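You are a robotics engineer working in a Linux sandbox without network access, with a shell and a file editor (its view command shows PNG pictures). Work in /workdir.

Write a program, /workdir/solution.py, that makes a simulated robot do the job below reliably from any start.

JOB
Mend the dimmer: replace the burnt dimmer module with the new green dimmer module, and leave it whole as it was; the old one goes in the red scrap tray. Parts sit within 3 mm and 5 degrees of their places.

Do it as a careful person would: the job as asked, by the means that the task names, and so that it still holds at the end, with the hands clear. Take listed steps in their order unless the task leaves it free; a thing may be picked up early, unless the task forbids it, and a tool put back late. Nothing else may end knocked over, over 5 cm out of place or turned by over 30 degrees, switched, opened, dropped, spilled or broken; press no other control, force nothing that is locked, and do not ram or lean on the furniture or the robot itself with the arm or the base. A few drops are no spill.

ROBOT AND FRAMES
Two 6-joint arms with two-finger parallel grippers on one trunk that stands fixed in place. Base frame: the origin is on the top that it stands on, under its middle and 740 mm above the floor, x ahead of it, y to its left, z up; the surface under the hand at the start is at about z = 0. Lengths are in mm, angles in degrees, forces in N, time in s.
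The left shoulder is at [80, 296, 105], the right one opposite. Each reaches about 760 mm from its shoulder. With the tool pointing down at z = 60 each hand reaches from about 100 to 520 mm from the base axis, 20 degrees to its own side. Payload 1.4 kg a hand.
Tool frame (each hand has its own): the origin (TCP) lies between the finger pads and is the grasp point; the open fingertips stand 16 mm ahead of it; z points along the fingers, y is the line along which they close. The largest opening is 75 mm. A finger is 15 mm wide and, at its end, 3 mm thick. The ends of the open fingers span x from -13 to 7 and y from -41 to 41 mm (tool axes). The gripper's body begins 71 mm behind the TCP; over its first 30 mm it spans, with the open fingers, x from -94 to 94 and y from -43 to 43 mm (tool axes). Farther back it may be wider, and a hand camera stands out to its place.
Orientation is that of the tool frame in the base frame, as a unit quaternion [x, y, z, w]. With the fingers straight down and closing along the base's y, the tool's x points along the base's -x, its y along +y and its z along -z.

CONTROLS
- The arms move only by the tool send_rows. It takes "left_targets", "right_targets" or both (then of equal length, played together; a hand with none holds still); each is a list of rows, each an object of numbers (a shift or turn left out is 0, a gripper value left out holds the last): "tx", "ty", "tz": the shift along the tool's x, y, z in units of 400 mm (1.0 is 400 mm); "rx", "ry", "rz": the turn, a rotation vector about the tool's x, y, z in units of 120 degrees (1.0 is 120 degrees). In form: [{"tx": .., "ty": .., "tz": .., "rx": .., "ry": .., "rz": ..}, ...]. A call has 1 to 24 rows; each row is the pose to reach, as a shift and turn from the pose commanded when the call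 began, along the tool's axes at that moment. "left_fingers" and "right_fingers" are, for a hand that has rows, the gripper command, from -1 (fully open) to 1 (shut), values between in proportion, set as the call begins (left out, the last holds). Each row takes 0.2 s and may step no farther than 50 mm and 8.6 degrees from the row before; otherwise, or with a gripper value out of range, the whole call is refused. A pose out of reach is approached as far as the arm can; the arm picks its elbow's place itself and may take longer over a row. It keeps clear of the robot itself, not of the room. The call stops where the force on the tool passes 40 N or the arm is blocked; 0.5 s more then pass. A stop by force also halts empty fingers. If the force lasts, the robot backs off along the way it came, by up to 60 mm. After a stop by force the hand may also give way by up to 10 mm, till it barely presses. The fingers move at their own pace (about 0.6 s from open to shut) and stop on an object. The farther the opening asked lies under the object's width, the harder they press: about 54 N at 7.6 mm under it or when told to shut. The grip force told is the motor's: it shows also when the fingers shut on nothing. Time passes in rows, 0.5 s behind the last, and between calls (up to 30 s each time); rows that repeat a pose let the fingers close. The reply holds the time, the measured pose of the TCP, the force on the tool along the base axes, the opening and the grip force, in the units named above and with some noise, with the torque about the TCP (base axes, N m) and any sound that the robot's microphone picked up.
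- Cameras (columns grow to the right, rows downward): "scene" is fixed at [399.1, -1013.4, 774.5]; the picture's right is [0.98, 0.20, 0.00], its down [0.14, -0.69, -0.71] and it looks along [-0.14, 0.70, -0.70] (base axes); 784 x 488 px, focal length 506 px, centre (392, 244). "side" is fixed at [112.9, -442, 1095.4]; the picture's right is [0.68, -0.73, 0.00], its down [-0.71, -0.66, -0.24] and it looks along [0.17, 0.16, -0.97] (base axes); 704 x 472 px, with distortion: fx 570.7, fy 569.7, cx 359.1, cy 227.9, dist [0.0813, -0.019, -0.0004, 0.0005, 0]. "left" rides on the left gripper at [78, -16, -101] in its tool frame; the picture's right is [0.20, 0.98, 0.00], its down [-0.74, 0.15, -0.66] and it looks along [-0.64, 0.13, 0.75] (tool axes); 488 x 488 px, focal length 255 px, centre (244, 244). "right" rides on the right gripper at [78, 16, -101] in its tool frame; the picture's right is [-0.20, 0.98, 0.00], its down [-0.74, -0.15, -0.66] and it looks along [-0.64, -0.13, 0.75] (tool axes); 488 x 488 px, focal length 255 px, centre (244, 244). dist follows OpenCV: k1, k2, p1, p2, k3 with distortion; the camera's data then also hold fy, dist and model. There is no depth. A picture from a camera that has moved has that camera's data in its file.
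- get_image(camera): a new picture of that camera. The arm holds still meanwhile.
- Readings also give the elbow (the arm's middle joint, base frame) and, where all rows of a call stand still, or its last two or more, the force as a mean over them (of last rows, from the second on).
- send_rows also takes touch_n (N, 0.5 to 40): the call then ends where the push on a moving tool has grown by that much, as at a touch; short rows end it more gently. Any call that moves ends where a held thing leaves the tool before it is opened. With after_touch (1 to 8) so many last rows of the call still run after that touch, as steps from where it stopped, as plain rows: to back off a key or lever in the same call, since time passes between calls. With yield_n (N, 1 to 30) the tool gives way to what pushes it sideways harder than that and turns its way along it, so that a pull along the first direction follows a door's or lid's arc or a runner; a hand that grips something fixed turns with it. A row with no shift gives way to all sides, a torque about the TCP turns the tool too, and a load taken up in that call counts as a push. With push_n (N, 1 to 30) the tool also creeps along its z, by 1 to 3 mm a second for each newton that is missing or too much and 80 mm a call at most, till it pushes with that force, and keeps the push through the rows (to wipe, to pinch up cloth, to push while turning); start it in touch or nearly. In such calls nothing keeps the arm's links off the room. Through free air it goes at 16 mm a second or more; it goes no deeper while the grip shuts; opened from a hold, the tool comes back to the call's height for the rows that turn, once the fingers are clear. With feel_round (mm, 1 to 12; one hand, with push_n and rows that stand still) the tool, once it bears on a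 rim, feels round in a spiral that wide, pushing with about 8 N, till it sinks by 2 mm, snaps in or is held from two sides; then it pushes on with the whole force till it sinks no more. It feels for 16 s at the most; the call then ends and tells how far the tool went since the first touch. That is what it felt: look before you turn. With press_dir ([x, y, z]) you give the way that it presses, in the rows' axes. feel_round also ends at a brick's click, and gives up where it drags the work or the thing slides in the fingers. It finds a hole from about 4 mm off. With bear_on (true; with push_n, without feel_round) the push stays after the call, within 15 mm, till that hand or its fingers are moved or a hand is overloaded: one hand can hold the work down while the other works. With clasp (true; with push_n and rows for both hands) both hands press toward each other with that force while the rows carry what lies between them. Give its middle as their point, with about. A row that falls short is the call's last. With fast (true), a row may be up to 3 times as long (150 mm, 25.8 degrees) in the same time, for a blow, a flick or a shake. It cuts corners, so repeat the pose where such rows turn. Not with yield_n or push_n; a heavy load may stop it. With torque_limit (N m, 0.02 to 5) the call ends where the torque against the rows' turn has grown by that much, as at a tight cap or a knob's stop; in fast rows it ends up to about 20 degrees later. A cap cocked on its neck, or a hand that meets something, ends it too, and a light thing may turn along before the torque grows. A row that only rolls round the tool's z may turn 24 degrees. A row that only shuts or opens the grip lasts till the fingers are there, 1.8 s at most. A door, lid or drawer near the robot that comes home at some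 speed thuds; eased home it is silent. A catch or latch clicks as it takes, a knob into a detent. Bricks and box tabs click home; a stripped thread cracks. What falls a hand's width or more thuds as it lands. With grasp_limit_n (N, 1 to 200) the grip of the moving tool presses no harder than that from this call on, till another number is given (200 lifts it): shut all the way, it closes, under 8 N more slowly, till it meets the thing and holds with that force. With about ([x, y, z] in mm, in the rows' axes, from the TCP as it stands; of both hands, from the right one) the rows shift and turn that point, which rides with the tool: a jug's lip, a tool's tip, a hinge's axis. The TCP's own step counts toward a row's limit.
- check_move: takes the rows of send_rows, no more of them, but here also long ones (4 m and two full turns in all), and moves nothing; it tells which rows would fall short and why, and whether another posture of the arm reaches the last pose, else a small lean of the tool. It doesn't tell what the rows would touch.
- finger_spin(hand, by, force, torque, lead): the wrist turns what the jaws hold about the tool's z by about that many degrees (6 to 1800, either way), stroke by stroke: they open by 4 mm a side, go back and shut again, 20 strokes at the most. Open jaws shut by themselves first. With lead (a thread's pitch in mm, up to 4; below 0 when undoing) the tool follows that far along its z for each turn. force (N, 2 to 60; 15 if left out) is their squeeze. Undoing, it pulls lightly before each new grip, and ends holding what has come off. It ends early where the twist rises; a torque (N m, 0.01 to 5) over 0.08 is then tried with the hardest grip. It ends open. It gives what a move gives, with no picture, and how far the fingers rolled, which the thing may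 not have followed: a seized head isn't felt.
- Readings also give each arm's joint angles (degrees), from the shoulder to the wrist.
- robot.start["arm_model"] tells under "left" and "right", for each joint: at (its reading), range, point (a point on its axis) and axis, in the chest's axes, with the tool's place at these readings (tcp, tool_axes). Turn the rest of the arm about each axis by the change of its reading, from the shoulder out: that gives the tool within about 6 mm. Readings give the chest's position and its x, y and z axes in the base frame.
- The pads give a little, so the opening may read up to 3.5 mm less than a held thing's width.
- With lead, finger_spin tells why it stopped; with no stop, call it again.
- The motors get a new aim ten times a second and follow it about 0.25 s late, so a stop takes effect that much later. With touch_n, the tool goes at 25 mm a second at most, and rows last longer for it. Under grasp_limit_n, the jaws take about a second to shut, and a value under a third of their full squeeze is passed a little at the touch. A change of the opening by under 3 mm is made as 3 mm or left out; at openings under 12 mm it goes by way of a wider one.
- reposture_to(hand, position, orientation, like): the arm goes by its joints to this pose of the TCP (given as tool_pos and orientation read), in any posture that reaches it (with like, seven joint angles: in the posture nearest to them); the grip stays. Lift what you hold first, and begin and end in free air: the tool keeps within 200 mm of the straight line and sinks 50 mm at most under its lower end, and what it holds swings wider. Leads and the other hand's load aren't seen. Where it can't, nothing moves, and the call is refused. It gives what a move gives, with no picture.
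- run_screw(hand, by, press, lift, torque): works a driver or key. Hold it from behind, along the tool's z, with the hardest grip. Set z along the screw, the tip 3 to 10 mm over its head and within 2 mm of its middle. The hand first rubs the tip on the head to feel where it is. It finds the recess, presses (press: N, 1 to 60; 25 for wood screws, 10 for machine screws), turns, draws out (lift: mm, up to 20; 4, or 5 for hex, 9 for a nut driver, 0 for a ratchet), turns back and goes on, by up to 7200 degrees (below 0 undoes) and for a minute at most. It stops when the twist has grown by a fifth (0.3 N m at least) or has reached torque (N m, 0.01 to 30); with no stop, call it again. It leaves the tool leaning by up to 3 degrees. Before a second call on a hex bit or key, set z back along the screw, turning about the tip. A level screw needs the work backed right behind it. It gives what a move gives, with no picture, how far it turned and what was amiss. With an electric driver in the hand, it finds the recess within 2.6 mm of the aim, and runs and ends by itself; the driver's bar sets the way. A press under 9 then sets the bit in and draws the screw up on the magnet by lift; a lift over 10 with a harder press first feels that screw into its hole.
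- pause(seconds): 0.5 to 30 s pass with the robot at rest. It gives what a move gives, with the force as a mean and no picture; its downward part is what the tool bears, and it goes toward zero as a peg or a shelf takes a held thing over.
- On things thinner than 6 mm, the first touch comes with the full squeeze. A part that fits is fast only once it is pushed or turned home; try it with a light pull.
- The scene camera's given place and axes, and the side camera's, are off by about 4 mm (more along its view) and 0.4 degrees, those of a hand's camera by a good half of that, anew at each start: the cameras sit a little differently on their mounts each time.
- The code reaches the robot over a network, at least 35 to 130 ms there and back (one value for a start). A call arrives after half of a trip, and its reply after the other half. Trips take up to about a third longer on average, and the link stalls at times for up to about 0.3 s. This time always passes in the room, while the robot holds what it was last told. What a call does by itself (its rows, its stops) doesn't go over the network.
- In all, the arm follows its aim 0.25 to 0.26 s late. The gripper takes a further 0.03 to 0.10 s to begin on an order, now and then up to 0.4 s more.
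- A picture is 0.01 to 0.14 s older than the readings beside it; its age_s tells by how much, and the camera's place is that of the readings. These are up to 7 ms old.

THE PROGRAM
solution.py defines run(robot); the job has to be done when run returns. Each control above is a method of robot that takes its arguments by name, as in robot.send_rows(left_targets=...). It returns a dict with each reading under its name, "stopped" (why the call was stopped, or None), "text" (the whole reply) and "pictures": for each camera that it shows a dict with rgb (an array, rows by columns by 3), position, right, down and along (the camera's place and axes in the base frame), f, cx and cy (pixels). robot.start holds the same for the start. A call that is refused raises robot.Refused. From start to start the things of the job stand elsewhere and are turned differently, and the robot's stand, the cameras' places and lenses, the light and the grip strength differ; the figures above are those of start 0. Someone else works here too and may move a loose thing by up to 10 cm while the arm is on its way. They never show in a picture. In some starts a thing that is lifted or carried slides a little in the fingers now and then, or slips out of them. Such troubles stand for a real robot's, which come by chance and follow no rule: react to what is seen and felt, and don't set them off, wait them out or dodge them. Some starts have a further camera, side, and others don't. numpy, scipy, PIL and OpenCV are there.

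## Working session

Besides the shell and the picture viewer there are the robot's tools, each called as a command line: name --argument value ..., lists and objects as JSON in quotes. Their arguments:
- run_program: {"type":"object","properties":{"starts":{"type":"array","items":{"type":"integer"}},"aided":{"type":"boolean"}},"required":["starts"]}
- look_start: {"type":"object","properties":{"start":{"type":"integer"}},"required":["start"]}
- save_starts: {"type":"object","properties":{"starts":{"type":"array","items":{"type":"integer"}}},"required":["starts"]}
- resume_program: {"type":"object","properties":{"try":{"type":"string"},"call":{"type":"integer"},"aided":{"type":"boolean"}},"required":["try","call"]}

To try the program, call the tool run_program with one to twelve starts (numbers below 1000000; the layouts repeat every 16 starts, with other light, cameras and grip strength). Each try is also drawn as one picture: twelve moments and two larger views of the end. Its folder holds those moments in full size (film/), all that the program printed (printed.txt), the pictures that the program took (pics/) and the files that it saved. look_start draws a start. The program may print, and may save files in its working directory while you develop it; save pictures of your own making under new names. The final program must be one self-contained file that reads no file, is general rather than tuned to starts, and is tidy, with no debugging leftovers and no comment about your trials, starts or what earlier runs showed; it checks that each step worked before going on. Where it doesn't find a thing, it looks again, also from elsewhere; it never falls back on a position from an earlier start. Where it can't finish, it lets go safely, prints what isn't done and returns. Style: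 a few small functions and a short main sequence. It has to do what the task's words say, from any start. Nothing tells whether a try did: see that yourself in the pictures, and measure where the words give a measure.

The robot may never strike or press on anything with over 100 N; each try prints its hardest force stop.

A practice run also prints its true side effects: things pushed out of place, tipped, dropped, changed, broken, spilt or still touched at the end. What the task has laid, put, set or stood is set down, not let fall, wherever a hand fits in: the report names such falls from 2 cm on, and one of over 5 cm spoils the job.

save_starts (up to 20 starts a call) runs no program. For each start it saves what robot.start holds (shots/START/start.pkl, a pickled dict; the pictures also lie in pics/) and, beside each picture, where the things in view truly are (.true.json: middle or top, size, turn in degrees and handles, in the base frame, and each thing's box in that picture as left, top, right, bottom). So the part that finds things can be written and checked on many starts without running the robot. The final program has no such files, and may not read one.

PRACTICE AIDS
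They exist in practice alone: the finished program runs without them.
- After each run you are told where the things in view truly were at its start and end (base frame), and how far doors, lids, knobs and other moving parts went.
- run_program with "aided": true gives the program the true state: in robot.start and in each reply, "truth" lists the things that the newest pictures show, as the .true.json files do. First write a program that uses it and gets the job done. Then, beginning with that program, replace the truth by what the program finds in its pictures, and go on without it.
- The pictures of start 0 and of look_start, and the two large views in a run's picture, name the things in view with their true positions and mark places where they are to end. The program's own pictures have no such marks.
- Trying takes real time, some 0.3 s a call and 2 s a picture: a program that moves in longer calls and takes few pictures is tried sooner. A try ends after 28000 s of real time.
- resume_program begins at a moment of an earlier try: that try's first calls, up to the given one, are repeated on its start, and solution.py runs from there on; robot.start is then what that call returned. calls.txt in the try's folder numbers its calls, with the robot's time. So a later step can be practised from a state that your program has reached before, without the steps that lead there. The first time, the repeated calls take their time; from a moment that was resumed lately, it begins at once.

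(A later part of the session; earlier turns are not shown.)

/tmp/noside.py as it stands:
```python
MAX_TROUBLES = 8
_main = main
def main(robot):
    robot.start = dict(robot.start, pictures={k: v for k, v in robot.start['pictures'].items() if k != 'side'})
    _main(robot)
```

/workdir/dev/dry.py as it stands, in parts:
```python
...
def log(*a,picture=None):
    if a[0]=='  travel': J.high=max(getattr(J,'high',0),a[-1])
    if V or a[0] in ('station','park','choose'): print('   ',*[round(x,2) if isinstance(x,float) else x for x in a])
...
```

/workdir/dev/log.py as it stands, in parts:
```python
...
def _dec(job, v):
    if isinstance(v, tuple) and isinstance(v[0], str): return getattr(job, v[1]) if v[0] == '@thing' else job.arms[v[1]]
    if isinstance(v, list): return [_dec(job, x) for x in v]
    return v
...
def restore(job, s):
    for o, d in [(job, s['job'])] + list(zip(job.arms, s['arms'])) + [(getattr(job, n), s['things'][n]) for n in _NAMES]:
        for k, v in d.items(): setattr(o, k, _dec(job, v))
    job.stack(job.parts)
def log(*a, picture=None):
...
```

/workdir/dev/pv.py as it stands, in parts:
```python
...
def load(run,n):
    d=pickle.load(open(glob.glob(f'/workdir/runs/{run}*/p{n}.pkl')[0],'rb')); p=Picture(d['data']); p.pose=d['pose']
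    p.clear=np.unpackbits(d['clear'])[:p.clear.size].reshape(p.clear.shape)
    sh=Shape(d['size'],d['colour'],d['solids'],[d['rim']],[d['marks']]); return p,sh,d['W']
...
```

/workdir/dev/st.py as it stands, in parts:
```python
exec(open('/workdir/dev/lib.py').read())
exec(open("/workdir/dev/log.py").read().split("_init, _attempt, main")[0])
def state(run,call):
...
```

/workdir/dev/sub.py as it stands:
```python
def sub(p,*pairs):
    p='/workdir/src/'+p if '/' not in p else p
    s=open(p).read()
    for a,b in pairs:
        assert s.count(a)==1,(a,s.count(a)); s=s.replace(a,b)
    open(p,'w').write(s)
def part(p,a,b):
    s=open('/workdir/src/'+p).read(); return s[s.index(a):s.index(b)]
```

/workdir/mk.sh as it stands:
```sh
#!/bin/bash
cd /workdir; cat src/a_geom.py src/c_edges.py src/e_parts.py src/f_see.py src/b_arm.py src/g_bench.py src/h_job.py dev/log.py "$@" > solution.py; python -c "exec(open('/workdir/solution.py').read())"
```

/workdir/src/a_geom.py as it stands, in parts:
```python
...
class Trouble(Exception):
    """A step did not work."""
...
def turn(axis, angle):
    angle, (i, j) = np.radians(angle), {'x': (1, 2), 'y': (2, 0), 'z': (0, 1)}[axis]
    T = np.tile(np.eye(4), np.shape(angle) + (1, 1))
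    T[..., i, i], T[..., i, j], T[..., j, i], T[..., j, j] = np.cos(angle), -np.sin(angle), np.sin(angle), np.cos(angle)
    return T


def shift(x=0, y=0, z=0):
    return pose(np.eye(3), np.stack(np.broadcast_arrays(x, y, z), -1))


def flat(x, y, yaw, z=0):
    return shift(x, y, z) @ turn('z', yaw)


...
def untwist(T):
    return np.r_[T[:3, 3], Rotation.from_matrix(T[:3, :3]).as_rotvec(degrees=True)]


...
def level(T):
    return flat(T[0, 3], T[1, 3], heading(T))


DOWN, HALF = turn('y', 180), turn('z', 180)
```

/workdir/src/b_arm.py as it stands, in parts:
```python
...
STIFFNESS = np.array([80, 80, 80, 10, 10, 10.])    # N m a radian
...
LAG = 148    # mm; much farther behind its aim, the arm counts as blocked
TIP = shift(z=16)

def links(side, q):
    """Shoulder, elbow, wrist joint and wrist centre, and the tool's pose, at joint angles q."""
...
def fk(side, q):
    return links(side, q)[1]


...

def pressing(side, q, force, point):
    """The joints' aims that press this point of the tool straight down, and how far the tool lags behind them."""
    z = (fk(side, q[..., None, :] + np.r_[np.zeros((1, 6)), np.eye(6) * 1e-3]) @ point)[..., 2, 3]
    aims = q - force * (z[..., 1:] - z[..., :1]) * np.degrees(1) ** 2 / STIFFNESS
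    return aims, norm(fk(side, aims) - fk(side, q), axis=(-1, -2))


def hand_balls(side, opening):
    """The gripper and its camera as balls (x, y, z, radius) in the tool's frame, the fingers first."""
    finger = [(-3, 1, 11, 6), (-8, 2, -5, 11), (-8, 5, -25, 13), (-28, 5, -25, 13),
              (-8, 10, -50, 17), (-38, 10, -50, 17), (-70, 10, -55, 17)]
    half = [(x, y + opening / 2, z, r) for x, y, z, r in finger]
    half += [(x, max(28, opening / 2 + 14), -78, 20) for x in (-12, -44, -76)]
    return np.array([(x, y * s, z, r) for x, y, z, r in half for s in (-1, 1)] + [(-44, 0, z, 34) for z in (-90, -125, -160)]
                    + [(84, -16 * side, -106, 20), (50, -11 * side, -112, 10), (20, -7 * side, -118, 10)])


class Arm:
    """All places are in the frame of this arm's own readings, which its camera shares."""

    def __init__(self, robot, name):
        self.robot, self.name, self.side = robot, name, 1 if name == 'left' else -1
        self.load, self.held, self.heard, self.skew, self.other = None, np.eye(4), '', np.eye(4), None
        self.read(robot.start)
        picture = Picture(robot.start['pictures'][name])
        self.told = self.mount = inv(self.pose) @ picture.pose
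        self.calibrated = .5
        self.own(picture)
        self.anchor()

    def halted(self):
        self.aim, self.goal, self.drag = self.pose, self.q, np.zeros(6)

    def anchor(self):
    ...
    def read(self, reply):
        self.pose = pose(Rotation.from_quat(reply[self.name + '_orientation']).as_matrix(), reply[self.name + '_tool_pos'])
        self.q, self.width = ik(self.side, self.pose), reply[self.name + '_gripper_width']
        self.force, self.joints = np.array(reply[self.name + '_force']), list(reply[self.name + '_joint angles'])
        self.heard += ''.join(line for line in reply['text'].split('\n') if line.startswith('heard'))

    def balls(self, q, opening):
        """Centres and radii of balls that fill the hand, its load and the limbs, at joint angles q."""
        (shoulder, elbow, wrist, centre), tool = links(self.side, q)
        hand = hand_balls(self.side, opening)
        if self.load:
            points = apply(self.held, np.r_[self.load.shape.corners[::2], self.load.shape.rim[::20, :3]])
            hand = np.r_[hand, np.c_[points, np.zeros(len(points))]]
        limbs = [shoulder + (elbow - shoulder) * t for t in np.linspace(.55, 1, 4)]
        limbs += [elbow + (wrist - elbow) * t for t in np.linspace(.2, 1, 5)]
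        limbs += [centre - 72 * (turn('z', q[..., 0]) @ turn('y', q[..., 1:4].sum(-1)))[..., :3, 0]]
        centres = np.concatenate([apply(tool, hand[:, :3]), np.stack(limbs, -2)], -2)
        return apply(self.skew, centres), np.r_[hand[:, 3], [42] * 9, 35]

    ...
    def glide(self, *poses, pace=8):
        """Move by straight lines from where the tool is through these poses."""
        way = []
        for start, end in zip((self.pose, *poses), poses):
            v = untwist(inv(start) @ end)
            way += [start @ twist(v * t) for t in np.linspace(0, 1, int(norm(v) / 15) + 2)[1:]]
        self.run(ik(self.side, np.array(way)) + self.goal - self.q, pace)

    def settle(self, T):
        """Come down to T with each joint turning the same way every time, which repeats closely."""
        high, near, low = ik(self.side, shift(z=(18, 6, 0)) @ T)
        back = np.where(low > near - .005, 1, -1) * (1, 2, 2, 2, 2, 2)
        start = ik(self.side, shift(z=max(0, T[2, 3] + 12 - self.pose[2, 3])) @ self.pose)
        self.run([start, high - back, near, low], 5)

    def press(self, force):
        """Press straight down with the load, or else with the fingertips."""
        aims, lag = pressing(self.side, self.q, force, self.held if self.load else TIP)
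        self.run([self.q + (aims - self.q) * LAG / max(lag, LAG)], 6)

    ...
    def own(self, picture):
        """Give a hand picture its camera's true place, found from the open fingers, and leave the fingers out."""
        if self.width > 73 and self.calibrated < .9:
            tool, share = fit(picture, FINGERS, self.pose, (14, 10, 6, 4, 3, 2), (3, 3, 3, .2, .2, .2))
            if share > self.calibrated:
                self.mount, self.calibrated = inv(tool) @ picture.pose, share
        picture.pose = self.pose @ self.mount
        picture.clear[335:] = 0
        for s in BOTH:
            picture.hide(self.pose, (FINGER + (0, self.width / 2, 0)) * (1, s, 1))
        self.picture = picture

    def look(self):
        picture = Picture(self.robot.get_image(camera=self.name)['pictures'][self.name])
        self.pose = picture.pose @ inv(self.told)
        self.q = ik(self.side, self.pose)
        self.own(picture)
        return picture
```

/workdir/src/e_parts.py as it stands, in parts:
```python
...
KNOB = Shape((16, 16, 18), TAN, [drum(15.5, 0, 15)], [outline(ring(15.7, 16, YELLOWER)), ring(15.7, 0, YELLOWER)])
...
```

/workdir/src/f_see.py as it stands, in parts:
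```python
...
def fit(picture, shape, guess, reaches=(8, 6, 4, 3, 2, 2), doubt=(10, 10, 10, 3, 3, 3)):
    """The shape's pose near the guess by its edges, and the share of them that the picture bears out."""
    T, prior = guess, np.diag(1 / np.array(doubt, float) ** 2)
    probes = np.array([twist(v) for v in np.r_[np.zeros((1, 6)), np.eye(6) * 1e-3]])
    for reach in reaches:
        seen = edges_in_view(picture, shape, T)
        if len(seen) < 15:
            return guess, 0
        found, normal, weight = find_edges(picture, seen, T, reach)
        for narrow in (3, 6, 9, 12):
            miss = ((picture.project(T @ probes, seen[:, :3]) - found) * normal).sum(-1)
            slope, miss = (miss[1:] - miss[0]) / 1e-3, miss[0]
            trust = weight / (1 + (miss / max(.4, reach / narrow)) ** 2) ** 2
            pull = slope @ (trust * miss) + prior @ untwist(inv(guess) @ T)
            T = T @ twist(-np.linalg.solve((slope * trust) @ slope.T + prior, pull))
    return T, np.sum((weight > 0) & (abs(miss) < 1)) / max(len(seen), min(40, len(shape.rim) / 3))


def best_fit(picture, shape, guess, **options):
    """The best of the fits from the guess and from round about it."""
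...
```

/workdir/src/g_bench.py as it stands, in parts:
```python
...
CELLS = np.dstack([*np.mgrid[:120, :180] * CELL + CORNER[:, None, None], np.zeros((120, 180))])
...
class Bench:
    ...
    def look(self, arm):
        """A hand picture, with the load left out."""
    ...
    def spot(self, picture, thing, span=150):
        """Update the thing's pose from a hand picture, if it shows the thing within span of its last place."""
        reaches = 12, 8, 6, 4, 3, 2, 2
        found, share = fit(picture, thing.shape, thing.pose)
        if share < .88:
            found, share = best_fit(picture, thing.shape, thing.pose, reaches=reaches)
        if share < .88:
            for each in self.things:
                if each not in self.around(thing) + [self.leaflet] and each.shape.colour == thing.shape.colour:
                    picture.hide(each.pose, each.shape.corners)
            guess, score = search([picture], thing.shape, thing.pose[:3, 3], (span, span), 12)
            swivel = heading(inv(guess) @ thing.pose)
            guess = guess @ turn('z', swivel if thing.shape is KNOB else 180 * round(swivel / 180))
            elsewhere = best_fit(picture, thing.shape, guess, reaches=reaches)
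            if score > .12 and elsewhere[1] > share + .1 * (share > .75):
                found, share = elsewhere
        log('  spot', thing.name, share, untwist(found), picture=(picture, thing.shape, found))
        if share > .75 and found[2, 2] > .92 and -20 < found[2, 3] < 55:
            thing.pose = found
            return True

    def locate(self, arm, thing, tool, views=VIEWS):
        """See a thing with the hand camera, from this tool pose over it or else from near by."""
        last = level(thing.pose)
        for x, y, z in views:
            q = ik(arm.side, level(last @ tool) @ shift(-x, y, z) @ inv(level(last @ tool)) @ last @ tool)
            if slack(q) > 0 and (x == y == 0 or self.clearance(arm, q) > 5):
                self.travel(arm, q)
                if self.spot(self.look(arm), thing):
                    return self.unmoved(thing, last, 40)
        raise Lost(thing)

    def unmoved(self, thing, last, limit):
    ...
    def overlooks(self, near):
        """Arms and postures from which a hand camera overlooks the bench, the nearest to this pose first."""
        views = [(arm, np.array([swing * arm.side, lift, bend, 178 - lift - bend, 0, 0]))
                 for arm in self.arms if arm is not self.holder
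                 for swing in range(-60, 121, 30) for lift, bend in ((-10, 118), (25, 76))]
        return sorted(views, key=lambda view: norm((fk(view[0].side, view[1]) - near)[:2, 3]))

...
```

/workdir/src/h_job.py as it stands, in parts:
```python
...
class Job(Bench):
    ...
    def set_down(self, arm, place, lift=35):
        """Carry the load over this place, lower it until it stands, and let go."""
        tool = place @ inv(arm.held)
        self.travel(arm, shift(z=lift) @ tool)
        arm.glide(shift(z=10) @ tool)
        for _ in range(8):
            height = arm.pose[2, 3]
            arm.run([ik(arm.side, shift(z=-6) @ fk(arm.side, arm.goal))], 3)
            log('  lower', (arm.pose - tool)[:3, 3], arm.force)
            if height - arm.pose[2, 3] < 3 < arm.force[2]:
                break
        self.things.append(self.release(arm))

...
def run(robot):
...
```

View /workdir/v/m.png

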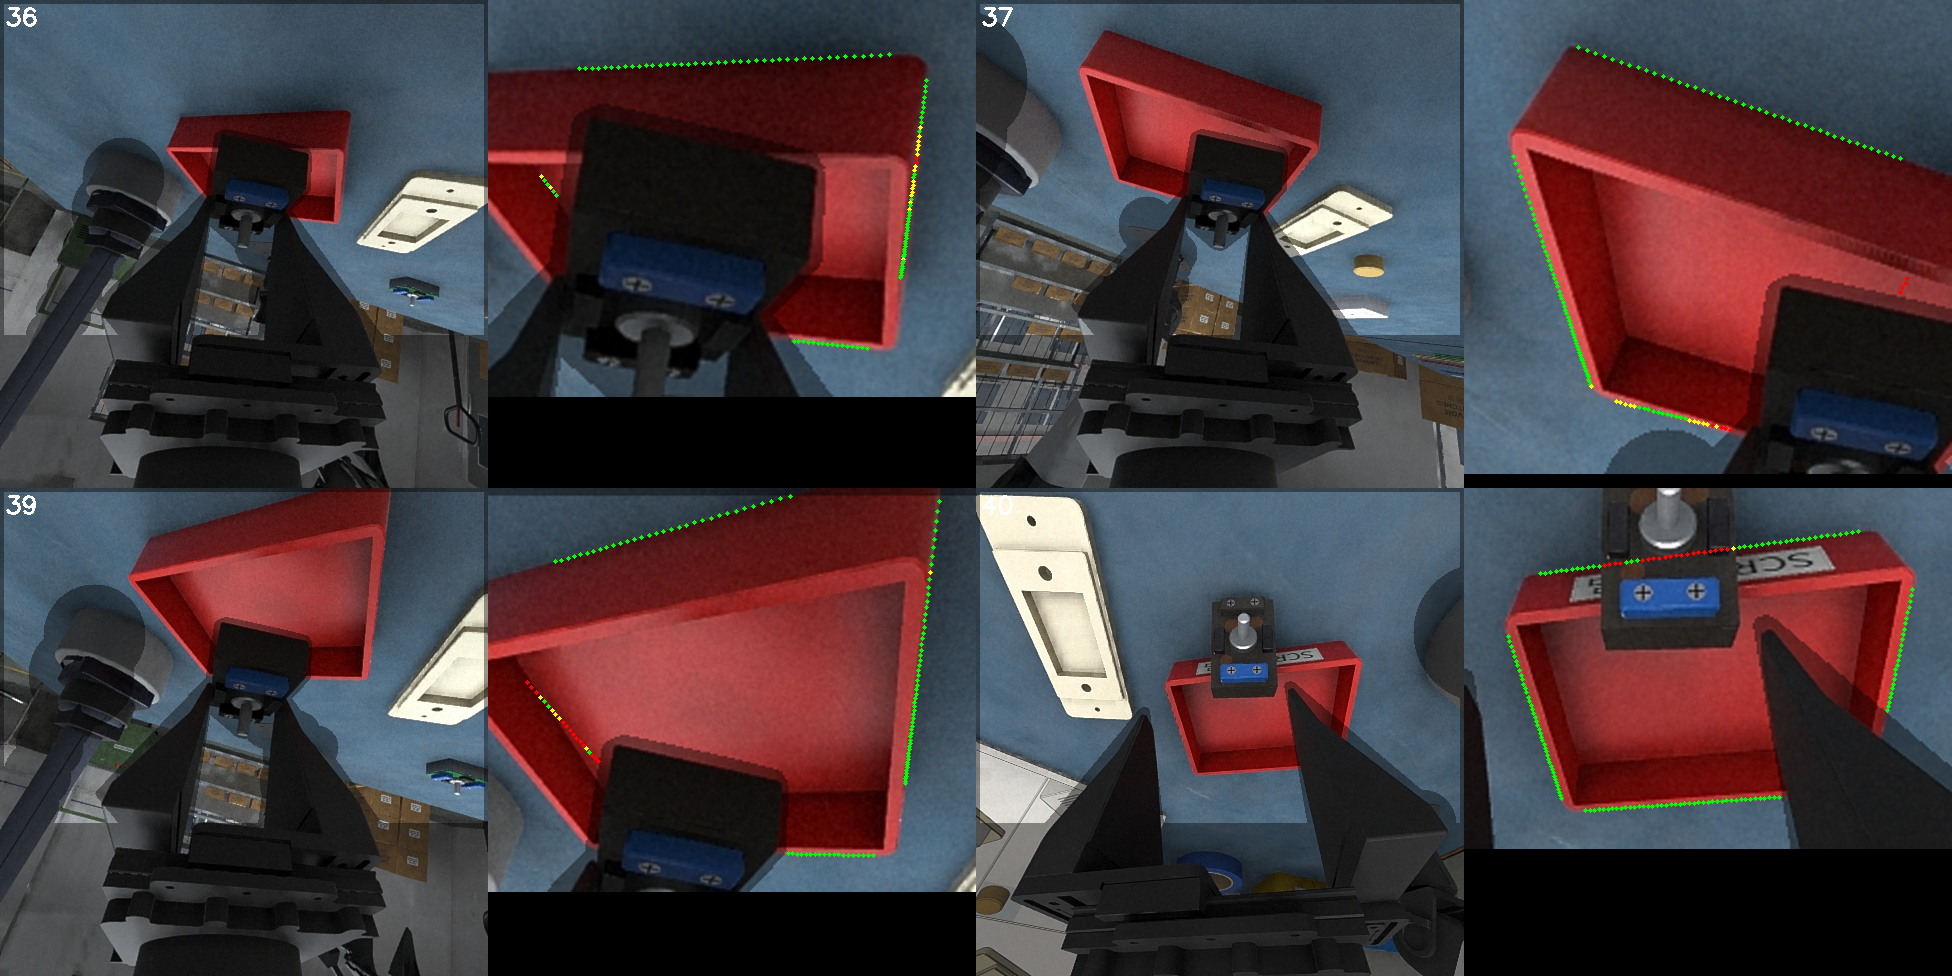

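```bash
cd /workdir; grep -n -A8 "park cover" runs/052_start320/log.txt | cut -c1-150 | head -14; grep -h "^park" runs/05*/log.txt | awk '{print $2, int($3/10)*10}' | sort | uniq -c | awk '{printf "%s:%s:%s  ", $2,$3,$1}'; cat > /tmp/a.py <<'E'
exec(open('/workdir/dev/lib.py').read())
A=pickle.load(open('/workdir/v/sight.pkl','rb'))
def sim(prior,xy=9,tilt=1.,zz=4,walk=.0):
    out=[]; chis=[];rng=np.random.default_rng(0)
    for r in A:
        for s in (1,-1):
            X=[x for x in A[r] if x['side']==s and norm((x['W']-x['T'])[:2,3])<80]
            b=np.zeros(6); P=np.diag(np.square(prior)); first=True; lastT=None
            for x in X:
                local=inv(x['tool'])@x['W']; seen=fk(s,x['q']+b)@local
                e=untwist(inv(x['T'])@seen); e0=untwist(inv(x['T'])@x['W'])
                if not first: out.append((norm(e0[:2]),norm(e[:2]),abs(e0[2]),abs(e[2]),norm(e0[3:5]),norm(e[3:5]),int(r.split('start')[1])%16,s))
                ref=x['T']@flat(*rng.normal(size=3)*(5,5,2)) if first else x['T']@err
                d=(xy,xy,zz,tilt,tilt,4)
                m=np.array([untwist(inv(ref)@fk(s,x['q']+b+dd)@local) for dd in np.r_[np.zeros((1,6)),np.eye(6)*.01]])
                J=(m[1:]-m[0]).T/.01; Si=inv(J@P@J.T+np.diag(np.square(d))); K=P@J.T@Si; chi=m[0]@Si@m[0]; chis.append((chi,first))
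                if chi<36: b=b-K@m[0]; P=P-K@J@P
                P+=walk**2*np.diag(np.square(prior)); first=False
                err=level(inv(x['T'])@fk(s,x['q']+b)@local)
    o=np.array(out); c=np.array(chis); print(prior,xy,tilt,zz,walk,'\n  rms',np.sqrt((o[:,:6]**2).mean(0)),' 97%',np.percentile(o[:,:6],97,axis=0),'max',o[:,:6].max(0),'\n  chi first',np.sort(c[c[:,1]==1,0])[-5:],'later',np.sort(c[c[:,1]==0,0])[-8:])
    return o
for prior in ((1.5,1.5,0,3,2,2.5),(2,1,0,3,2,2.5),(2,2,0,2,2,2)):
  for tilt,zz,walk in ((1,4,0),(1.2,6,0),(1.2,6,.2)): sim(prior,9,tilt,zz,walk)
E
python /tmp/a.py
```

```text
190:park cover 9.12 11.0 [270. 270.   0.   0.   0. 180.] 
191-  travel left spread 20 least -25.0 ends -25.0 high 154.37 
192-  lower [31.61 -1.35 40.92] [-9.5 -0.3 25.8] 
193-STEP put the burnt module in the tray  call 187 t 388.3
194-choose burnt module [(55, 'left'), (47, 'left'), (41, 'left'), (26, 'left'), (41, 'right'), (36, 'right'), (33, 'right'), (21, 'right')] 
195-  travel right spread 20 least 21.54 ends 21.54 high 0.0 
196-  travel left spread 20 least 5.2 ends 5.2 high 0.0 
197-  spot dimmer 0.99 [299.58  -9.32   6.65  -8.9    0.24  87.76] [p40]
198-      true: base [302  25   6] y-90 t0 | green module [ 275 -348   20] y-43 t0 | cover [302 273  34] y1 t25 | knob [211 196   9] y-88 t0 | burnt m
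cover:-10:1  cover:0:1  cover:10:1  cover:20:2  cover:30:2  cover:40:3  cover:50:15  cover:60:6  dimmer:20:7  dimmer:40:1  dimmer:50:1  dimmer:60:12  knob:20:1  knob:40:3  knob:50:11  knob:60:15  new:0:2  (1.5, 1.5, 0, 3, 2, 2.5) 9 1 4 0 
  rms [12.45  8.01  5.04  3.59  3.07  1.01]  97% [32.92 17.88 13.84 11.98  6.21  2.11] max [48.35 26.78 30.01 18.88  8.97  3.19] 
  chi first [7.73 8.19 8.25 9.13 9.28] later [ 9.3   9.36  9.89 10.34 10.73 10.86 11.02 19.79]
(1.5, 1.5, 0, 3, 2, 2.5) 9 1.2 6 0 
  rms [12.45  7.78  5.04  3.53  3.07  1.06]  97% [32.92 17.7  13.84 12.07  6.21  2.19] max [48.35 26.49 30.01 18.43  8.97  3.14] 
  chi first [7.13 7.64 7.74 8.91 8.94] later [ 5.21  5.25  5.29  6.2   6.68  6.77  9.56 10.15]
(1.5, 1.5, 0, 3, 2, 2.5) 9 1.2 6 0.2 
  rms [12.45  7.85  5.04  3.57  3.07  1.01]  97% [32.92 17.09 13.84 12.24  6.21  2.19] max [48.35 26.61 30.01 18.76  8.97  3.13] 
  chi first [7.13 7.64 7.74 8.91 8.94] later [4.21 4.4  4.46 5.73 5.83 6.24 8.44 9.4 ]
(2, 1, 0, 3, 2, 2.5) 9 1 4 0 
  rms [12.45  7.93  5.04  3.55  3.07  1.02]  97% [32.92 17.5  13.84 11.92  6.21  2.18] max [48.35 24.46 30.01 17.69  8.97  3.19] 
  chi first [ 7.83  8.44  9.13  9.27 10.65] later [ 9.21  9.23  9.69 10.06 10.51 10.96 11.03 18.7 ]
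(2, 1, 0, 3, 2, 2.5) 9 1.2 6 0 
  rms [12.45  7.73  5.04  3.47  3.07  1.06]  97% [32.92 17.3  13.84 11.62  6.21  2.21] max [48.35 24.21 30.01 16.27  8.97  3.13] 
  chi first [ 7.27  7.75  8.7   8.83 10.02] later [5.03 5.2  5.32 6.2  6.64 6.91 9.25 9.85]
(2, 1, 0, 3, 2, 2.5) 9 1.2 6 0.2 
  rms [12.45  7.77  5.04  3.49  3.07  1.02]  97% [32.92 16.71 13.84 11.78  6.21  2.22] max [48.35 24.4  30.01 16.62  8.97  3.13] 
  chi first [ 7.27  7.75  8.7   8.83 10.02] later [4.3  4.35 4.46 5.69 5.94 6.02 7.93 9.47]
(2, 2, 0, 2, 2, 2) 9 1 4 0 
  rms [12.45  7.79  5.04  3.62  3.07  1.04]  97% [32.92 17.47 13.84 12.47  6.21  2.18] max [48.35 23.43 30.01 19.58  8.97  3.15] 
  chi first [ 8.15  8.75  9.08  9.76 11.76] later [ 9.45  9.5  10.   10.03 10.56 10.85 10.95 20.63]
(2, 2, 0, 2, 2, 2) 9 1.2 6 0 
  rms [12.45  7.57  5.04  3.61  3.07  1.08]  97% [32.92 17.58 13.84 12.33  6.21  2.22] max [48.35 23.17 30.01 19.96  8.97  3.09] 
  chi first [ 7.52  8.11  8.31  8.89 11.22] later [ 5.4   5.5   5.54  5.61  6.61  8.32  8.64 11.17]
(2, 2, 0, 2, 2, 2) 9 1.2 6 0.2 
  rms [12.45  7.51  5.04  3.69  3.07  1.04]  97% [32.92 16.46 13.84 12.39  6.21  2.22] max [48.35 23.32 30.01 20.17  8.97  3.1 ] 
  chi first [ 7.52  8.11  8.31  8.89 11.22] later [4.5  4.56 4.58 4.58 5.67 7.56 8.1  8.78]
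```

```bash
cd /workdir; cp -r src old/src_052; cat dev/dry.py; grep -n "ik(\|fk(\|pressing(\|links(" src/g_bench.py src/h_job.py | wc -l
```

```text
"""Kinematic dry run of the planning, with true places."""
exec(open('/workdir/dev/lib.py').read())
import sys
V='-v' in sys.argv
def log(*a,picture=None):
    if a[0]=='  travel': J.high=max(getattr(J,'high',0),a[-1])
    if V or a[0] in ('station','park','choose'): print('   ',*[round(x,2) if isinstance(x,float) else x for x in a])
class Fake:
    class Refused(Exception): pass
    def __init__(s,n):
        s.start=pickle.load(open(f'/workdir/shots/{n}/start.pkl','rb')); s.rows=0
    def reposture_to(s,**k): return s.start
def send(self,rows,**o):
    self.robot.rows+=len(rows)+3
    T=fk(self.side,self.goal)
    if self.load and (T@self.held)[2,3]<0: T=shift(z=-(T@self.held)[2,3])@T
    self.pose=self.aim=T; self.q=ik(self.side,T)
    if not o:
        q=np.array(rows); g=gap(self.balls(q,self.width),self.other.balls(self.other.q,self.other.width)).min()
        h=gap(self.balls(q,self.width),(POSTS[:,:3],POSTS[:,3])).min()
        l=(outside(J.things[0],self.balls(q,self.width)[0])-self.balls(q,self.width)[1]).min()
        J.least=np.minimum(J.least,[g,h,l])
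        if min(g,h,l)<0:
            import traceback; print('   HIT',self.name,np.round([g,h,l]),[f.name for f in traceback.extract_stack()][3:-1],T[:3,3])
Arm.send=send
def grip(self,opening):
    self.width=opening
    if opening==0 and J.want is not None: self.width=2*J.want.shape.size[1]-1
Arm.grip=grip
Arm.press=lambda self,f:None
class Pic:
    def classes(s,T,p): return np.full(len(p),DARK)
class Dry(Job):
    want=None; least=np.full(3,999.)
    def survey(self,wanted):
        t=truth(self.n)
        for c in ('scene','side')[:1 if '-noside' in sys.argv else 2]: self.note(Picture(self.robot.start['pictures'][c]))
        for a in self.arms: self.note(a.picture,a)
        leaf=self.leaflet; leaf.pose=t['leaflet']; self.things=[leaf]; self.chart()
        for a in self.arms: g0=self.clearance(a,a.q); self.rest(a)
        self.tray.pose,self.dimmer.pose,self.new.pose=t['scrap tray'],t['dimmer base'],t['green dimmer module']
        self.things+=wanted
        for k in S:
            if k%16==self.n%16 and k!=self.n and '-noside' not in sys.argv:
                q=[a.q for a in self.arms]; d=pickle.load(open(f'/workdir/shots/{k}/start.pkl','rb'))
                for a in self.arms: a.read(d)
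                self.note(Picture(d['pictures']['scene']))
                for a,qq in zip(self.arms,q): a.q=qq; a.pose=fk(a.side,qq)
                break
        self.chart()
    def look(self,arm):
        arm.picture=Pic(); return Pic()
    def spot(self,p,t,span=0): return True
    def take(self,thing,*a):
        self.want=thing; r=super().take(thing,*a); self.want=None; return r
    def pull(self,arm,thing): arm.glide(shift(z=10)@arm.pose)
    def offset(self,arm,t): return inv(t.pose)@arm.pose@arm.held
    def snap(self,arm): pass
    def check(self,part): pass
    def insert(self,arm,way,*a):
        arm.settle(self.dimmer.pose@way[0]@inv(arm.held)); arm.glide(*(self.dimmer.pose@T@inv(arm.held) for T in way[1:]),pace=3)
def mk(robot):
    global J
    J=Dry(robot); J.n=n; return J
Job0=Job
for n in [int(a) for a in sys.argv[1:] if a.isdigit()] or range(16):
    print('== layout',n); t0=time.time(); r=Fake(n); Job=mk; run(r); Job=Job0
    print('   rows',r.rows,'sim s',r.rows*.2,'cpu',round(time.time()-t0,1),'least arm/post/leaflet',J.least,'high',round(J.high))
15
```

```bash
cd /workdir; cat > /tmp/e.py <<'E'
import re
exec(open('/workdir/dev/sub.py').read())
for f in ('g_bench.py','h_job.py'):
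    p='/workdir/src/'+f; s=open(p).read()
    s=s.replace('fk(view[0].side, view[1])','view[0].fk(view[1])')
    s=re.sub(r'\b(ik|fk|pressing)\((arm|holder|worker)\.side, ',r'\2.\1(',s); open(p,'w').write(s)
sub('b_arm.py',
(part('b_arm.py','def pressing(','def hand_balls'),''),
('''    """All places are in the frame of this arm's own readings, which its camera shares."""
''','''    """q holds the joint angles as they are read; the true ones are taken to be greater by bias."""
'''),
('''        self.read(robot.start)
''','''        self.bias, self.doubt = np.zeros(6), BIAS_DOUBT
        self.read(robot.start)
'''),
('''TIP = shift''','''BIAS_DOUBT, SIGHT_DOUBT = np.diag([1.5, 1.5, 0, 3, 2, 2.5]) ** 2, np.diag([9, 9, 6, 1.2, 1.2, 4]) ** 2
TIP = shift'''),
('''    def halted(self):
        self.aim, self.goal, self.drag = self.pose, self.q, np.zeros(6)
''','''    def fk(self, q):
        return fk(self.side, q + self.bias)

    def ik(self, T):
        return ik(self.side, T) - self.bias

    def halted(self):
        self.aim, self.goal, self.drag = fk(self.side, self.q), self.q, np.zeros(6)
'''),
('''        self.pose = pose(Rotation.from_quat(reply[self.name + '_orientation']).as_matrix(), reply[self.name + '_tool_pos'])
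        self.q, self.width = ik(self.side, self.pose), reply[self.name + '_gripper_width']
''','''        tool = pose(Rotation.from_quat(reply[self.name + '_orientation']).as_matrix(), reply[self.name + '_tool_pos'])
        self.q, self.width = ik(self.side, tool), reply[self.name + '_gripper_width']
'''),
('''    def fk(self, q):''','''    @property
    def pose(self):
        return self.fk(self.q)

    def fk(self, q):'''),
('links(self.side, q)','links(self.side, q + self.bias)'),
('self.run(ik(self.side, np.array(way))','self.run(self.ik(np.array(way))'),
('ik(self.side, shift(z=(18, 6, 0)) @ T)','self.ik(shift(z=(18, 6, 0)) @ T)'),
('start = ik(self.side, shift','start = self.ik(shift'),
('''    def press(self, force):''','''    def pressing(self, q, force, point):
        """The joints' aims that press this point of the tool straight down, and how far the tool lags behind them."""
        z = (self.fk(q[..., None, :] + PROBES) @ point)[..., 2, 3]
        aims = q - force * (z[..., 1:] - z[..., :1]) * np.degrees(1) ** 2 / STIFFNESS
        return aims, norm(self.fk(aims) - self.fk(q), axis=(-1, -2))

    def press(self, force):'''),
('pressing(self.side, self.q,','self.pressing(self.q,'),
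('''        if self.width > 73 and self.calibrated < .9:
''','''        if self.width > 73 and self.calibrated < .9:
            picture.pose = self.pose @ self.told
'''),
('''        self.pose = picture.pose @ inv(self.told)
        self.q = ik(self.side, self.pose)
        self.own(picture)
        return picture
''','''        self.q = ik(self.side, picture.pose @ inv(self.told))
        self.own(picture)
        return picture

    def learn(self, seen, known):
        """Correct the bias by a thing seen at one pose and known to be at another; returns the sighting corrected."""
        local = inv(self.pose) @ seen
        miss = np.array([untwist(T) for T in inv(known) @ self.fk(self.q + PROBES) @ local])
        slope, miss = (miss[1:] - miss[0]) / 1e-3, miss[0]
        trust = inv(slope.T @ self.doubt @ slope + SIGHT_DOUBT)
        if miss @ trust @ miss < 13:
            gain = self.doubt @ slope @ trust
            self.bias, self.doubt = self.bias - gain @ miss, self.doubt - gain @ slope.T @ self.doubt + BIAS_DOUBT / 25
            self.picture.pose = self.pose @ self.mount
        log('  learn', self.name, miss @ trust @ miss, miss, self.bias)
        return self.pose @ local
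'''))
sub('a_geom.py',("DOWN, HALF = turn('y', 180), turn('z', 180)\n","DOWN, HALF = turn('y', 180), turn('z', 180)\nPROBES = np.r_[np.zeros((1, 6)), np.eye(6) * 1e-3]\n"))
sub('f_see.py',("for v in np.r_[np.zeros((1, 6)), np.eye(6) * 1e-3]]","for v in PROBES]"))
sub('g_bench.py',
('''                if self.spot(self.look(arm), thing):
                    return''','''                if self.spot(self.look(arm), thing):
                    if thing.shape is not KNOB:
                        thing.pose = arm.learn(thing.pose, last)
                    return'''),
('''            guess = guess @ turn('z', swivel if thing.shape is KNOB else 180 * round(swivel / 180))
            elsewhere = best_fit(picture, thing.shape, guess, reaches=reaches)
            if score > .12 and elsewhere[1] > share + .1 * (share > .75):
                found, share = elsewhere
''','''            for angle in (swivel, 180 * round(swivel / 180)) * bool(score > .12):
                elsewhere = best_fit(picture, thing.shape, guess @ turn('z', angle), reaches=reaches)
                if elsewhere[1] > share + .1 * (share > .75):
                    found, share = elsewhere
'''))
sub('h_job.py',
('''        arm.glide(shift(z=10) @ tool)
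        for _ in range(8):''','''        arm.glide(shift(z=10) @ tool)
        if (arm.pose - tool)[2, 3] > 20 and arm.force[2] > 5:
            self.bare &= norm(CELLS - place[:3, 3], axis=-1) > 40
            raise Trouble(f'something lies under the {arm.load.name}')
        for _ in range(8):'''))
E
python /tmp/e.py; grep -n "ik(\|fk(" src/g_bench.py src/h_job.py | grep -v "\.ik(\|\.fk("; grep -n "\.pose *=\|\.pose," src/b_arm.py; sed -i 's/self.pose=self.aim=T; self.q=ik(self.side,T)/self.aim=T; self.q=ik(self.side,T)/; s/a.q=qq; a.pose=fk(a.side,qq)/a.q=qq/' dev/dry.py; python - <<'E'
s=open('/workdir/dev/dry.py').read()
s=s.replace("Arm.press=lambda self,f:None","Arm.press=lambda self,f:None\nArm.learn=lambda self,seen,known:seen")
open('/workdir/dev/dry.py','w').write(s)
s=open('/workdir/dev/log.py').read()
s=s.replace("for k, v in d.items(): setattr(o, k, _dec(job, v))","for k, v in d.items():\n            if not (isinstance(o, Arm) and k == 'pose'): setattr(o, k, _dec(job, v))")
open('/workdir/dev/log.py','w').write(s)
E
python dev/dry.py 0 11 | cut -c1-160; ./mk.sh /tmp/noside.py
```

```text
154:        for start, end in zip((self.pose, *poses), poses):
189:            picture.pose = self.pose @ self.told
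190:            tool, share = fit(picture, FINGERS, self.pose, (14, 10, 6, 4, 3, 2), (3, 3, 3, .2, .2, .2))
192:                self.mount, self.calibrated = inv(tool) @ picture.pose, share
193:        picture.pose = self.pose @ self.mount
196:            picture.hide(self.pose, (FINGER + (0, self.width / 2, 0)) * (1, s, 1))
214:            self.picture.pose = self.pose @ self.mount
== layout 0
    choose dimmer [(53, 'right'), (48, 'right'), (35, 'right')]
    station right 3000 8.65 2.63 [300.  30. -60.] False [-0.5   0.18 -0.85]
    station left 3000 22.0 17.71 [ 240. -180. -120.] False [ 0.64  0.   -0.77]
    choose dimmer [(13, 'right'), (8, 'right'), (-5, 'right')]
    park dimmer 65.3 31.61 [ 390. -540.    0.   -0.   -0. -120.]
    choose dimmer [(-61, 'right'), (63, 'right'), (-96, 'right'), (56, 'right'), (-114, 'right'), (-9, 'right'), (-128, 'right')]
    choose knob [(63, 'right'), (63, 'right'), (43, 'right'), (28, 'right'), (-12, 'right')]
    park knob 63.29 35.42 [ 360. -240.    0.   -0.   -0. -120.]
    station right 3000 11.08 8.9 [300.  30. -60.] False [-0.6   0.22 -0.77]
    station left 3000 22.0 28.0 [ 240. -180. -120.] True [ 0.64  0.   -0.77]
    choose cover [(-47, 'right'), (43, 'right'), (28, 'right'), (-12, 'right')]
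    park cover 57.38 33.32 [ 420. -330.    0.   -0.   -0. -150.]
    choose burnt module [(-26, 'left'), (48, 'left'), (35, 'left'), (63, 'right'), (56, 'right'), (51, 'right'), (28, 'right')]
    choose new module [(63, 'right'), (43, 'right'), (28, 'right'), (-64, 'right')]
    choose cover [(63, 'right'), (43, 'right'), (28, 'right'), (-16, 'right')]
    choose knob [(63, 'right'), (43, 'right'), (28, 'right'), (-22, 'right')]
    choose dimmer [(-64, 'left'), (9, 'left'), (-4, 'left'), (23, 'right'), (16, 'right'), (11, 'right'), (-11, 'right')]
    park dimmer 67.3 27.82 [ 240. -180.    0.    0.    0.  -30.]
    choose dimmer [(12, 'left'), (9, 'left'), (-4, 'left'), (-13, 'right'), (-30, 'right'), (56, 'right'), (51, 'right'), (38, 'right')]
   rows 2134 sim s 426.8 cpu 7.5 least arm/post/leaflet [ 9.56 27.02 36.63] high 17
== layout 11
   HIT left [456.  56. -14.] ['survey', 'rest', 'back_off', 'run'] [282.72 320.68 128.2 ]
    choose dimmer [(60, 'right'), (60, 'right'), (53, 'right'), (48, 'right'), (35, 'right')]
    station right 3000 15.73 11.84 [180.  90. 120.] False [ 0.6  -0.22 -0.77]
    station left 3000 13.0 9.88 [ 150.  -30. -120.] False [ 0.6  -0.22 -0.77]
    choose dimmer [(60, 'right'), (20, 'right'), (13, 'right'), (8, 'right'), (-5, 'right')]
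    choose knob [(47, 'left'), (54, 'left'), (29, 'left'), (27, 'left'), (-104, 'left'), (-83, 'left')]
    park knob 47.28 18.07 [240. 300.   0.   0.   0. 120.]
    station right 3000 15.73 21.73 [180.  90. 120.] True [ 0.6  -0.22 -0.77]
    station left 3000 8.14 7.19 [150.   0.  60.] False [-0.64 -0.   -0.77]
    choose cover [(21, 'left'), (-81, 'left')]
    park cover -26.73 -7.07 [ 180.  360.    0.   -0.   -0. -120.]
    choose burnt module [(63, 'left'), (56, 'left'), (-31, 'left'), (54, 'right'), (53, 'right'), (48, 'right'), (-22, 'right')]
    choose new module [(-6, 'right'), (40, 'right'), (25, 'right'), (-49, 'right')]
    choose cover [(-46, 'left'), (4, 'left'), (-80, 'left'), (-163, 'left'), (-126, 'right')]
    choose knob [(23, 'left'), (-30, 'left'), (43, 'left'), (16, 'left'), (-108, 'left'), (-97, 'right')]
    choose dimmer [(23, 'left'), (16, 'left'), (-77, 'left'), (60, 'right'), (13, 'right'), (8, 'right'), (-62, 'right')]
   rows 1988 sim s 397.6 cpu 8.7 least arm/post/leaflet [  9.04  20.04 -14.49] high 191
```

run_program --starts '[304,320,331,336,347,314]' --aided true

```text
start 304: the program ran to its end; ended at 586 s after 299 calls; force stops 0; side effects: none; picture: runs/053_start304/film.png
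truly, at the start (base frame, mm): dimmer base middle [454.0, -552.0, 6.0], turned -72.0 degrees; green dimmer module middle [275.0, -348.0, 20.0], turned -43.0 degrees; dimmer cover middle [454.0, -552.0, 21.0], turned -72.0 degrees; dimmer knob middle [454.0, -552.0, 43.0], turned -72.0 degrees; red scrap tray top [175.0, -8.0, 4.0], turned -15.0 degrees; masking tape middle [359.0, 274.0, 13.0], turned 39.0 degrees; bench bin middle [246.0, 416.0, 30.0], turned -47.0 degrees; scrap tray middle [175.0, -8.0, 15.0], turned -15.0 degrees; leaflet middle [530.0, -25.0, 133.0], turned -60.0 degrees; bench bin middle [69.0, 593.0, 30.0], turned -43.0 degrees
truly, at the end (base frame, mm): dimmer base middle [448.0, -555.0, 6.0], turned -75.0 degrees; green dimmer module middle [448.0, -555.0, 24.0], turned 105.0 degrees; dimmer cover middle [448.0, -555.0, 21.0], turned -75.0 degrees; dimmer knob middle [448.0, -555.0, 43.0], turned -74.0 degrees; burnt dimmer module middle [174.0, -6.0, 24.0], turned -165.0 degrees; red scrap tray top [175.0, -8.0, 4.0], turned -15.0 degrees; bench bin middle [246.0, 416.0, 30.0], turned -47.0 degrees; bench bin middle [69.0, 593.0, 30.0], turned -43.0 degrees; masking tape middle [359.0, 274.0, 13.0], turned 39.0 degrees
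L37 take the knob off | trouble: the dimmer is not where it was expected
calls 299 clock 586.4

start 320: the program ran to its end; ended at 592 s after 298 calls; force stops 0; side effects: none; picture: runs/053_start320/film.png
truly, at the start (base frame, mm): dimmer base middle [454.0, -552.0, 6.0], turned -72.0 degrees; green dimmer module middle [275.0, -348.0, 20.0], turned -43.0 degrees; dimmer cover middle [454.0, -552.0, 21.0], turned -72.0 degrees; dimmer knob middle [454.0, -552.0, 43.0], turned -72.0 degrees; red scrap tray top [175.0, -8.0, 4.0], turned -15.0 degrees; masking tape middle [359.0, 274.0, 13.0], turned 39.0 degrees; bench bin middle [246.0, 416.0, 30.0], turned -47.0 degrees; scrap tray middle [175.0, -8.0, 15.0], turned -15.0 degrees; leaflet middle [530.0, -25.0, 133.0], turned -60.0 degrees; bench bin middle [69.0, 593.0, 30.0], turned -43.0 degrees
truly, at the end (base frame, mm): dimmer base middle [450.0, -548.0, 6.0], turned -72.0 degrees; green dimmer module middle [450.0, -549.0, 24.0], turned -72.0 degrees; dimmer cover middle [450.0, -548.0, 21.0], turned -72.0 degrees; dimmer knob middle [450.0, -548.0, 43.0], turned -71.0 degrees; burnt dimmer module middle [174.0, -10.0, 24.0], turned -16.0 degrees; red scrap tray top [175.0, -8.0, 4.0], turned -15.0 degrees; bench bin middle [246.0, 416.0, 30.0], turned -47.0 degrees; bench bin middle [69.0, 593.0, 30.0], turned -43.0 degrees; masking tape middle [359.0, 274.0, 13.0], turned 39.0 degrees
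L46 take the knob off | trouble: the dimmer is not where it was expected
L96 take the knob off | trouble: the dimmer is not where it was expected
calls 298 clock 591.6

start 331: the program ran to its end; ended at 463 s after 236 calls; force stops 0; side effects: none; picture: runs/053_start331/film.png
truly, at the start (base frame, mm): dimmer base middle [372.0, -249.0, 6.0], turned -109.0 degrees; green dimmer module middle [484.0, -344.0, 20.0], turned 158.0 degrees; dimmer cover middle [372.0, -249.0, 21.0], turned -109.0 degrees; dimmer knob middle [372.0, -249.0, 43.0], turned -109.0 degrees; red scrap tray top [278.0, -85.0, 4.0], turned 33.0 degrees; masking tape middle [288.0, 416.0, 13.0], turned 39.0 degrees; scrap tray middle [278.0, -85.0, 15.0], turned 33.0 degrees; bench bin middle [175.0, 557.0, 30.0], turned -47.0 degrees; leaflet middle [506.0, 69.0, 133.0], turned -43.0 degrees
truly, at the end (base frame, mm): dimmer base middle [383.0, -242.0, 6.0], turned -109.0 degrees; green dimmer module middle [383.0, -243.0, 24.0], turned 71.0 degrees; dimmer cover middle [383.0, -242.0, 21.0], turned -109.0 degrees; dimmer knob middle [383.0, -242.0, 43.0], turned -110.0 degrees; burnt dimmer module middle [283.0, -88.0, 24.0], turned -58.0 degrees; red scrap tray top [278.0, -85.0, 4.0], turned 33.0 degrees; masking tape middle [288.0, 416.0, 13.0], turned 39.0 degrees; bench bin middle [175.0, 557.0, 30.0], turned -47.0 degrees; leaflet middle [506.0, 69.0, 133.0], turned -43.0 degrees
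calls 236 clock 462.5

start 336: the program ran to its end; ended at 15 s after 10 calls; force stops 0; side effects: none; picture: runs/053_start336/film.png
truly, at the start (base frame, mm): dimmer base middle [454.0, -552.0, 6.0], turned -72.0 degrees; green dimmer module middle [275.0, -348.0, 20.0], turned -43.0 degrees; dimmer cover middle [454.0, -552.0, 21.0], turned -72.0 degrees; dimmer knob middle [454.0, -552.0, 43.0], turned -72.0 degrees; red scrap tray top [175.0, -8.0, 4.0], turned -15.0 degrees; masking tape middle [359.0, 274.0, 13.0], turned 39.0 degrees; bench bin middle [246.0, 416.0, 30.0], turned -47.0 degrees; scrap tray middle [175.0, -8.0, 15.0], turned -15.0 degrees; leaflet middle [530.0, -25.0, 133.0], turned -60.0 degrees; bench bin middle [69.0, 593.0, 30.0], turned -43.0 degrees
truly, at the end (base frame, mm): dimmer base middle [454.0, -552.0, 6.0], turned -72.0 degrees; green dimmer module middle [275.0, -348.0, 20.0], turned -43.0 degrees; dimmer cover middle [454.0, -552.0, 21.0], turned -72.0 degrees; dimmer knob middle [454.0, -552.0, 43.0], turned -72.0 degrees; red scrap tray top [175.0, -8.0, 4.0], turned -15.0 degrees; bench bin middle [246.0, 416.0, 30.0], turned -47.0 degrees; masking tape middle [359.0, 274.0, 13.0], turned 39.0 degrees; bench bin middle [69.0, 593.0, 30.0], turned -43.0 degrees; scrap tray middle [175.0, -8.0, 15.0], turned -15.0 degrees; leaflet middle [530.0, -25.0, 133.0], turned -60.0 degrees
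stopped early
L5 find the things | trouble: the left arm was stopped: stopped in row 7 (left hand): the arm was blocked; the commanded pose is now the measured one
L11 find the things | trouble: the left arm was stopped: stopped in row 4 (left hand): the arm was blocked (forearm on something outside); the commanded
L17 find the things | trouble: the left arm was stopped: stopped in row 5 (left hand): the arm was blocked; the commanded pose is now the measured one
L23 find the things | trouble: the left arm was stopped: stopped in row 4 (left hand): the arm was blocked (forearm on something outside); the commanded
L29 find the things | trouble: the left arm was stopped: stopped in row 4 (left hand): the arm was blocked (forearm on something outside); the commanded
L35 find the things | trouble: the left arm was stopped: stopped in row 4 (left hand): the arm was blocked (forearm on something outside); the commanded
L41 find the things | trouble: the left arm was stopped: stopped in row 4 (left hand): the arm was blocked; the commanded pose is now the measured one
L47 find the things | trouble: the left arm was stopped: stopped in row 4 (left hand): the arm was blocked; the commanded pose is now the measured one
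calls 10 clock 14.8

start 347: the program ran to its end; ended at 540 s after 271 calls; force stops 0; side effects: none; picture: runs/053_start347/film.png
truly, at the start (base frame, mm): dimmer base middle [372.0, -249.0, 6.0], turned -109.0 degrees; green dimmer module middle [484.0, -344.0, 20.0], turned 158.0 degrees; dimmer cover middle [372.0, -249.0, 21.0], turned -109.0 degrees; dimmer knob middle [372.0, -249.0, 43.0], turned -109.0 degrees; red scrap tray top [278.0, -85.0, 4.0], turned 33.0 degrees; masking tape middle [288.0, 416.0, 13.0], turned 39.0 degrees; scrap tray middle [278.0, -85.0, 15.0], turned 33.0 degrees; bench bin middle [175.0, 557.0, 30.0], turned -47.0 degrees; leaflet middle [506.0, 69.0, 133.0], turned -43.0 degrees
truly, at the end (base frame, mm): dimmer base middle [385.0, -244.0, 6.0], turned -109.0 degrees; green dimmer module middle [384.0, -244.0, 24.0], turned -110.0 degrees; dimmer cover middle [385.0, -244.0, 21.0], turned -110.0 degrees; dimmer knob middle [385.0, -244.0, 43.0], turned -110.0 degrees; burnt dimmer module middle [282.0, -83.0, 24.0], turned -147.0 degrees; red scrap tray top [278.0, -85.0, 4.0], turned 33.0 degrees; masking tape middle [288.0, 416.0, 13.0], turned 39.0 degrees; bench bin middle [175.0, 557.0, 30.0], turned -47.0 degrees; leaflet middle [506.0, 69.0, 133.0], turned -43.0 degrees
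calls 271 clock 540.2

start 314: the program ran to its end; ended at 742 s after 366 calls; force stops 0; side effects: none; picture: runs/053_start314/film.png
truly, at the start (base frame, mm): dimmer base middle [400.0, -76.0, 6.0], turned -96.0 degrees; green dimmer module middle [235.0, -141.0, 20.0], turned -156.0 degrees; dimmer cover middle [400.0, -76.0, 21.0], turned -96.0 degrees; dimmer knob middle [400.0, -76.0, 43.0], turned -96.0 degrees; red scrap tray top [265.0, 319.0, 4.0], turned -66.0 degrees; scrap tray middle [265.0, 319.0, 15.0], turned -66.0 degrees; leaflet middle [579.0, -84.0, 133.0], turned -91.0 degrees; masking tape middle [698.0, 290.0, 13.0], turned -6.0 degrees; bench bin middle [718.0, 470.0, 30.0], turned -92.0 degrees; bench bin middle [718.0, -530.0, 30.0], turned -88.0 degrees
truly, at the end (base frame, mm): dimmer base middle [399.0, -81.0, 6.0], turned -95.0 degrees; green dimmer module middle [399.0, -81.0, 24.0], turned -95.0 degrees; dimmer cover middle [399.0, -81.0, 21.0], turned -95.0 degrees; dimmer knob middle [399.0, -81.0, 43.0], turned -95.0 degrees; burnt dimmer module middle [263.0, 322.0, 24.0], turned -64.0 degrees; red scrap tray top [265.0, 319.0, 4.0], turned -66.0 degrees; scrap tray middle [265.0, 319.0, 15.0], turned -66.0 degrees
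L37 take the knob off | trouble: the dimmer is not where it was expected
L294 fit the cover | trouble: the cover has moved
calls 366 clock 741.7
```

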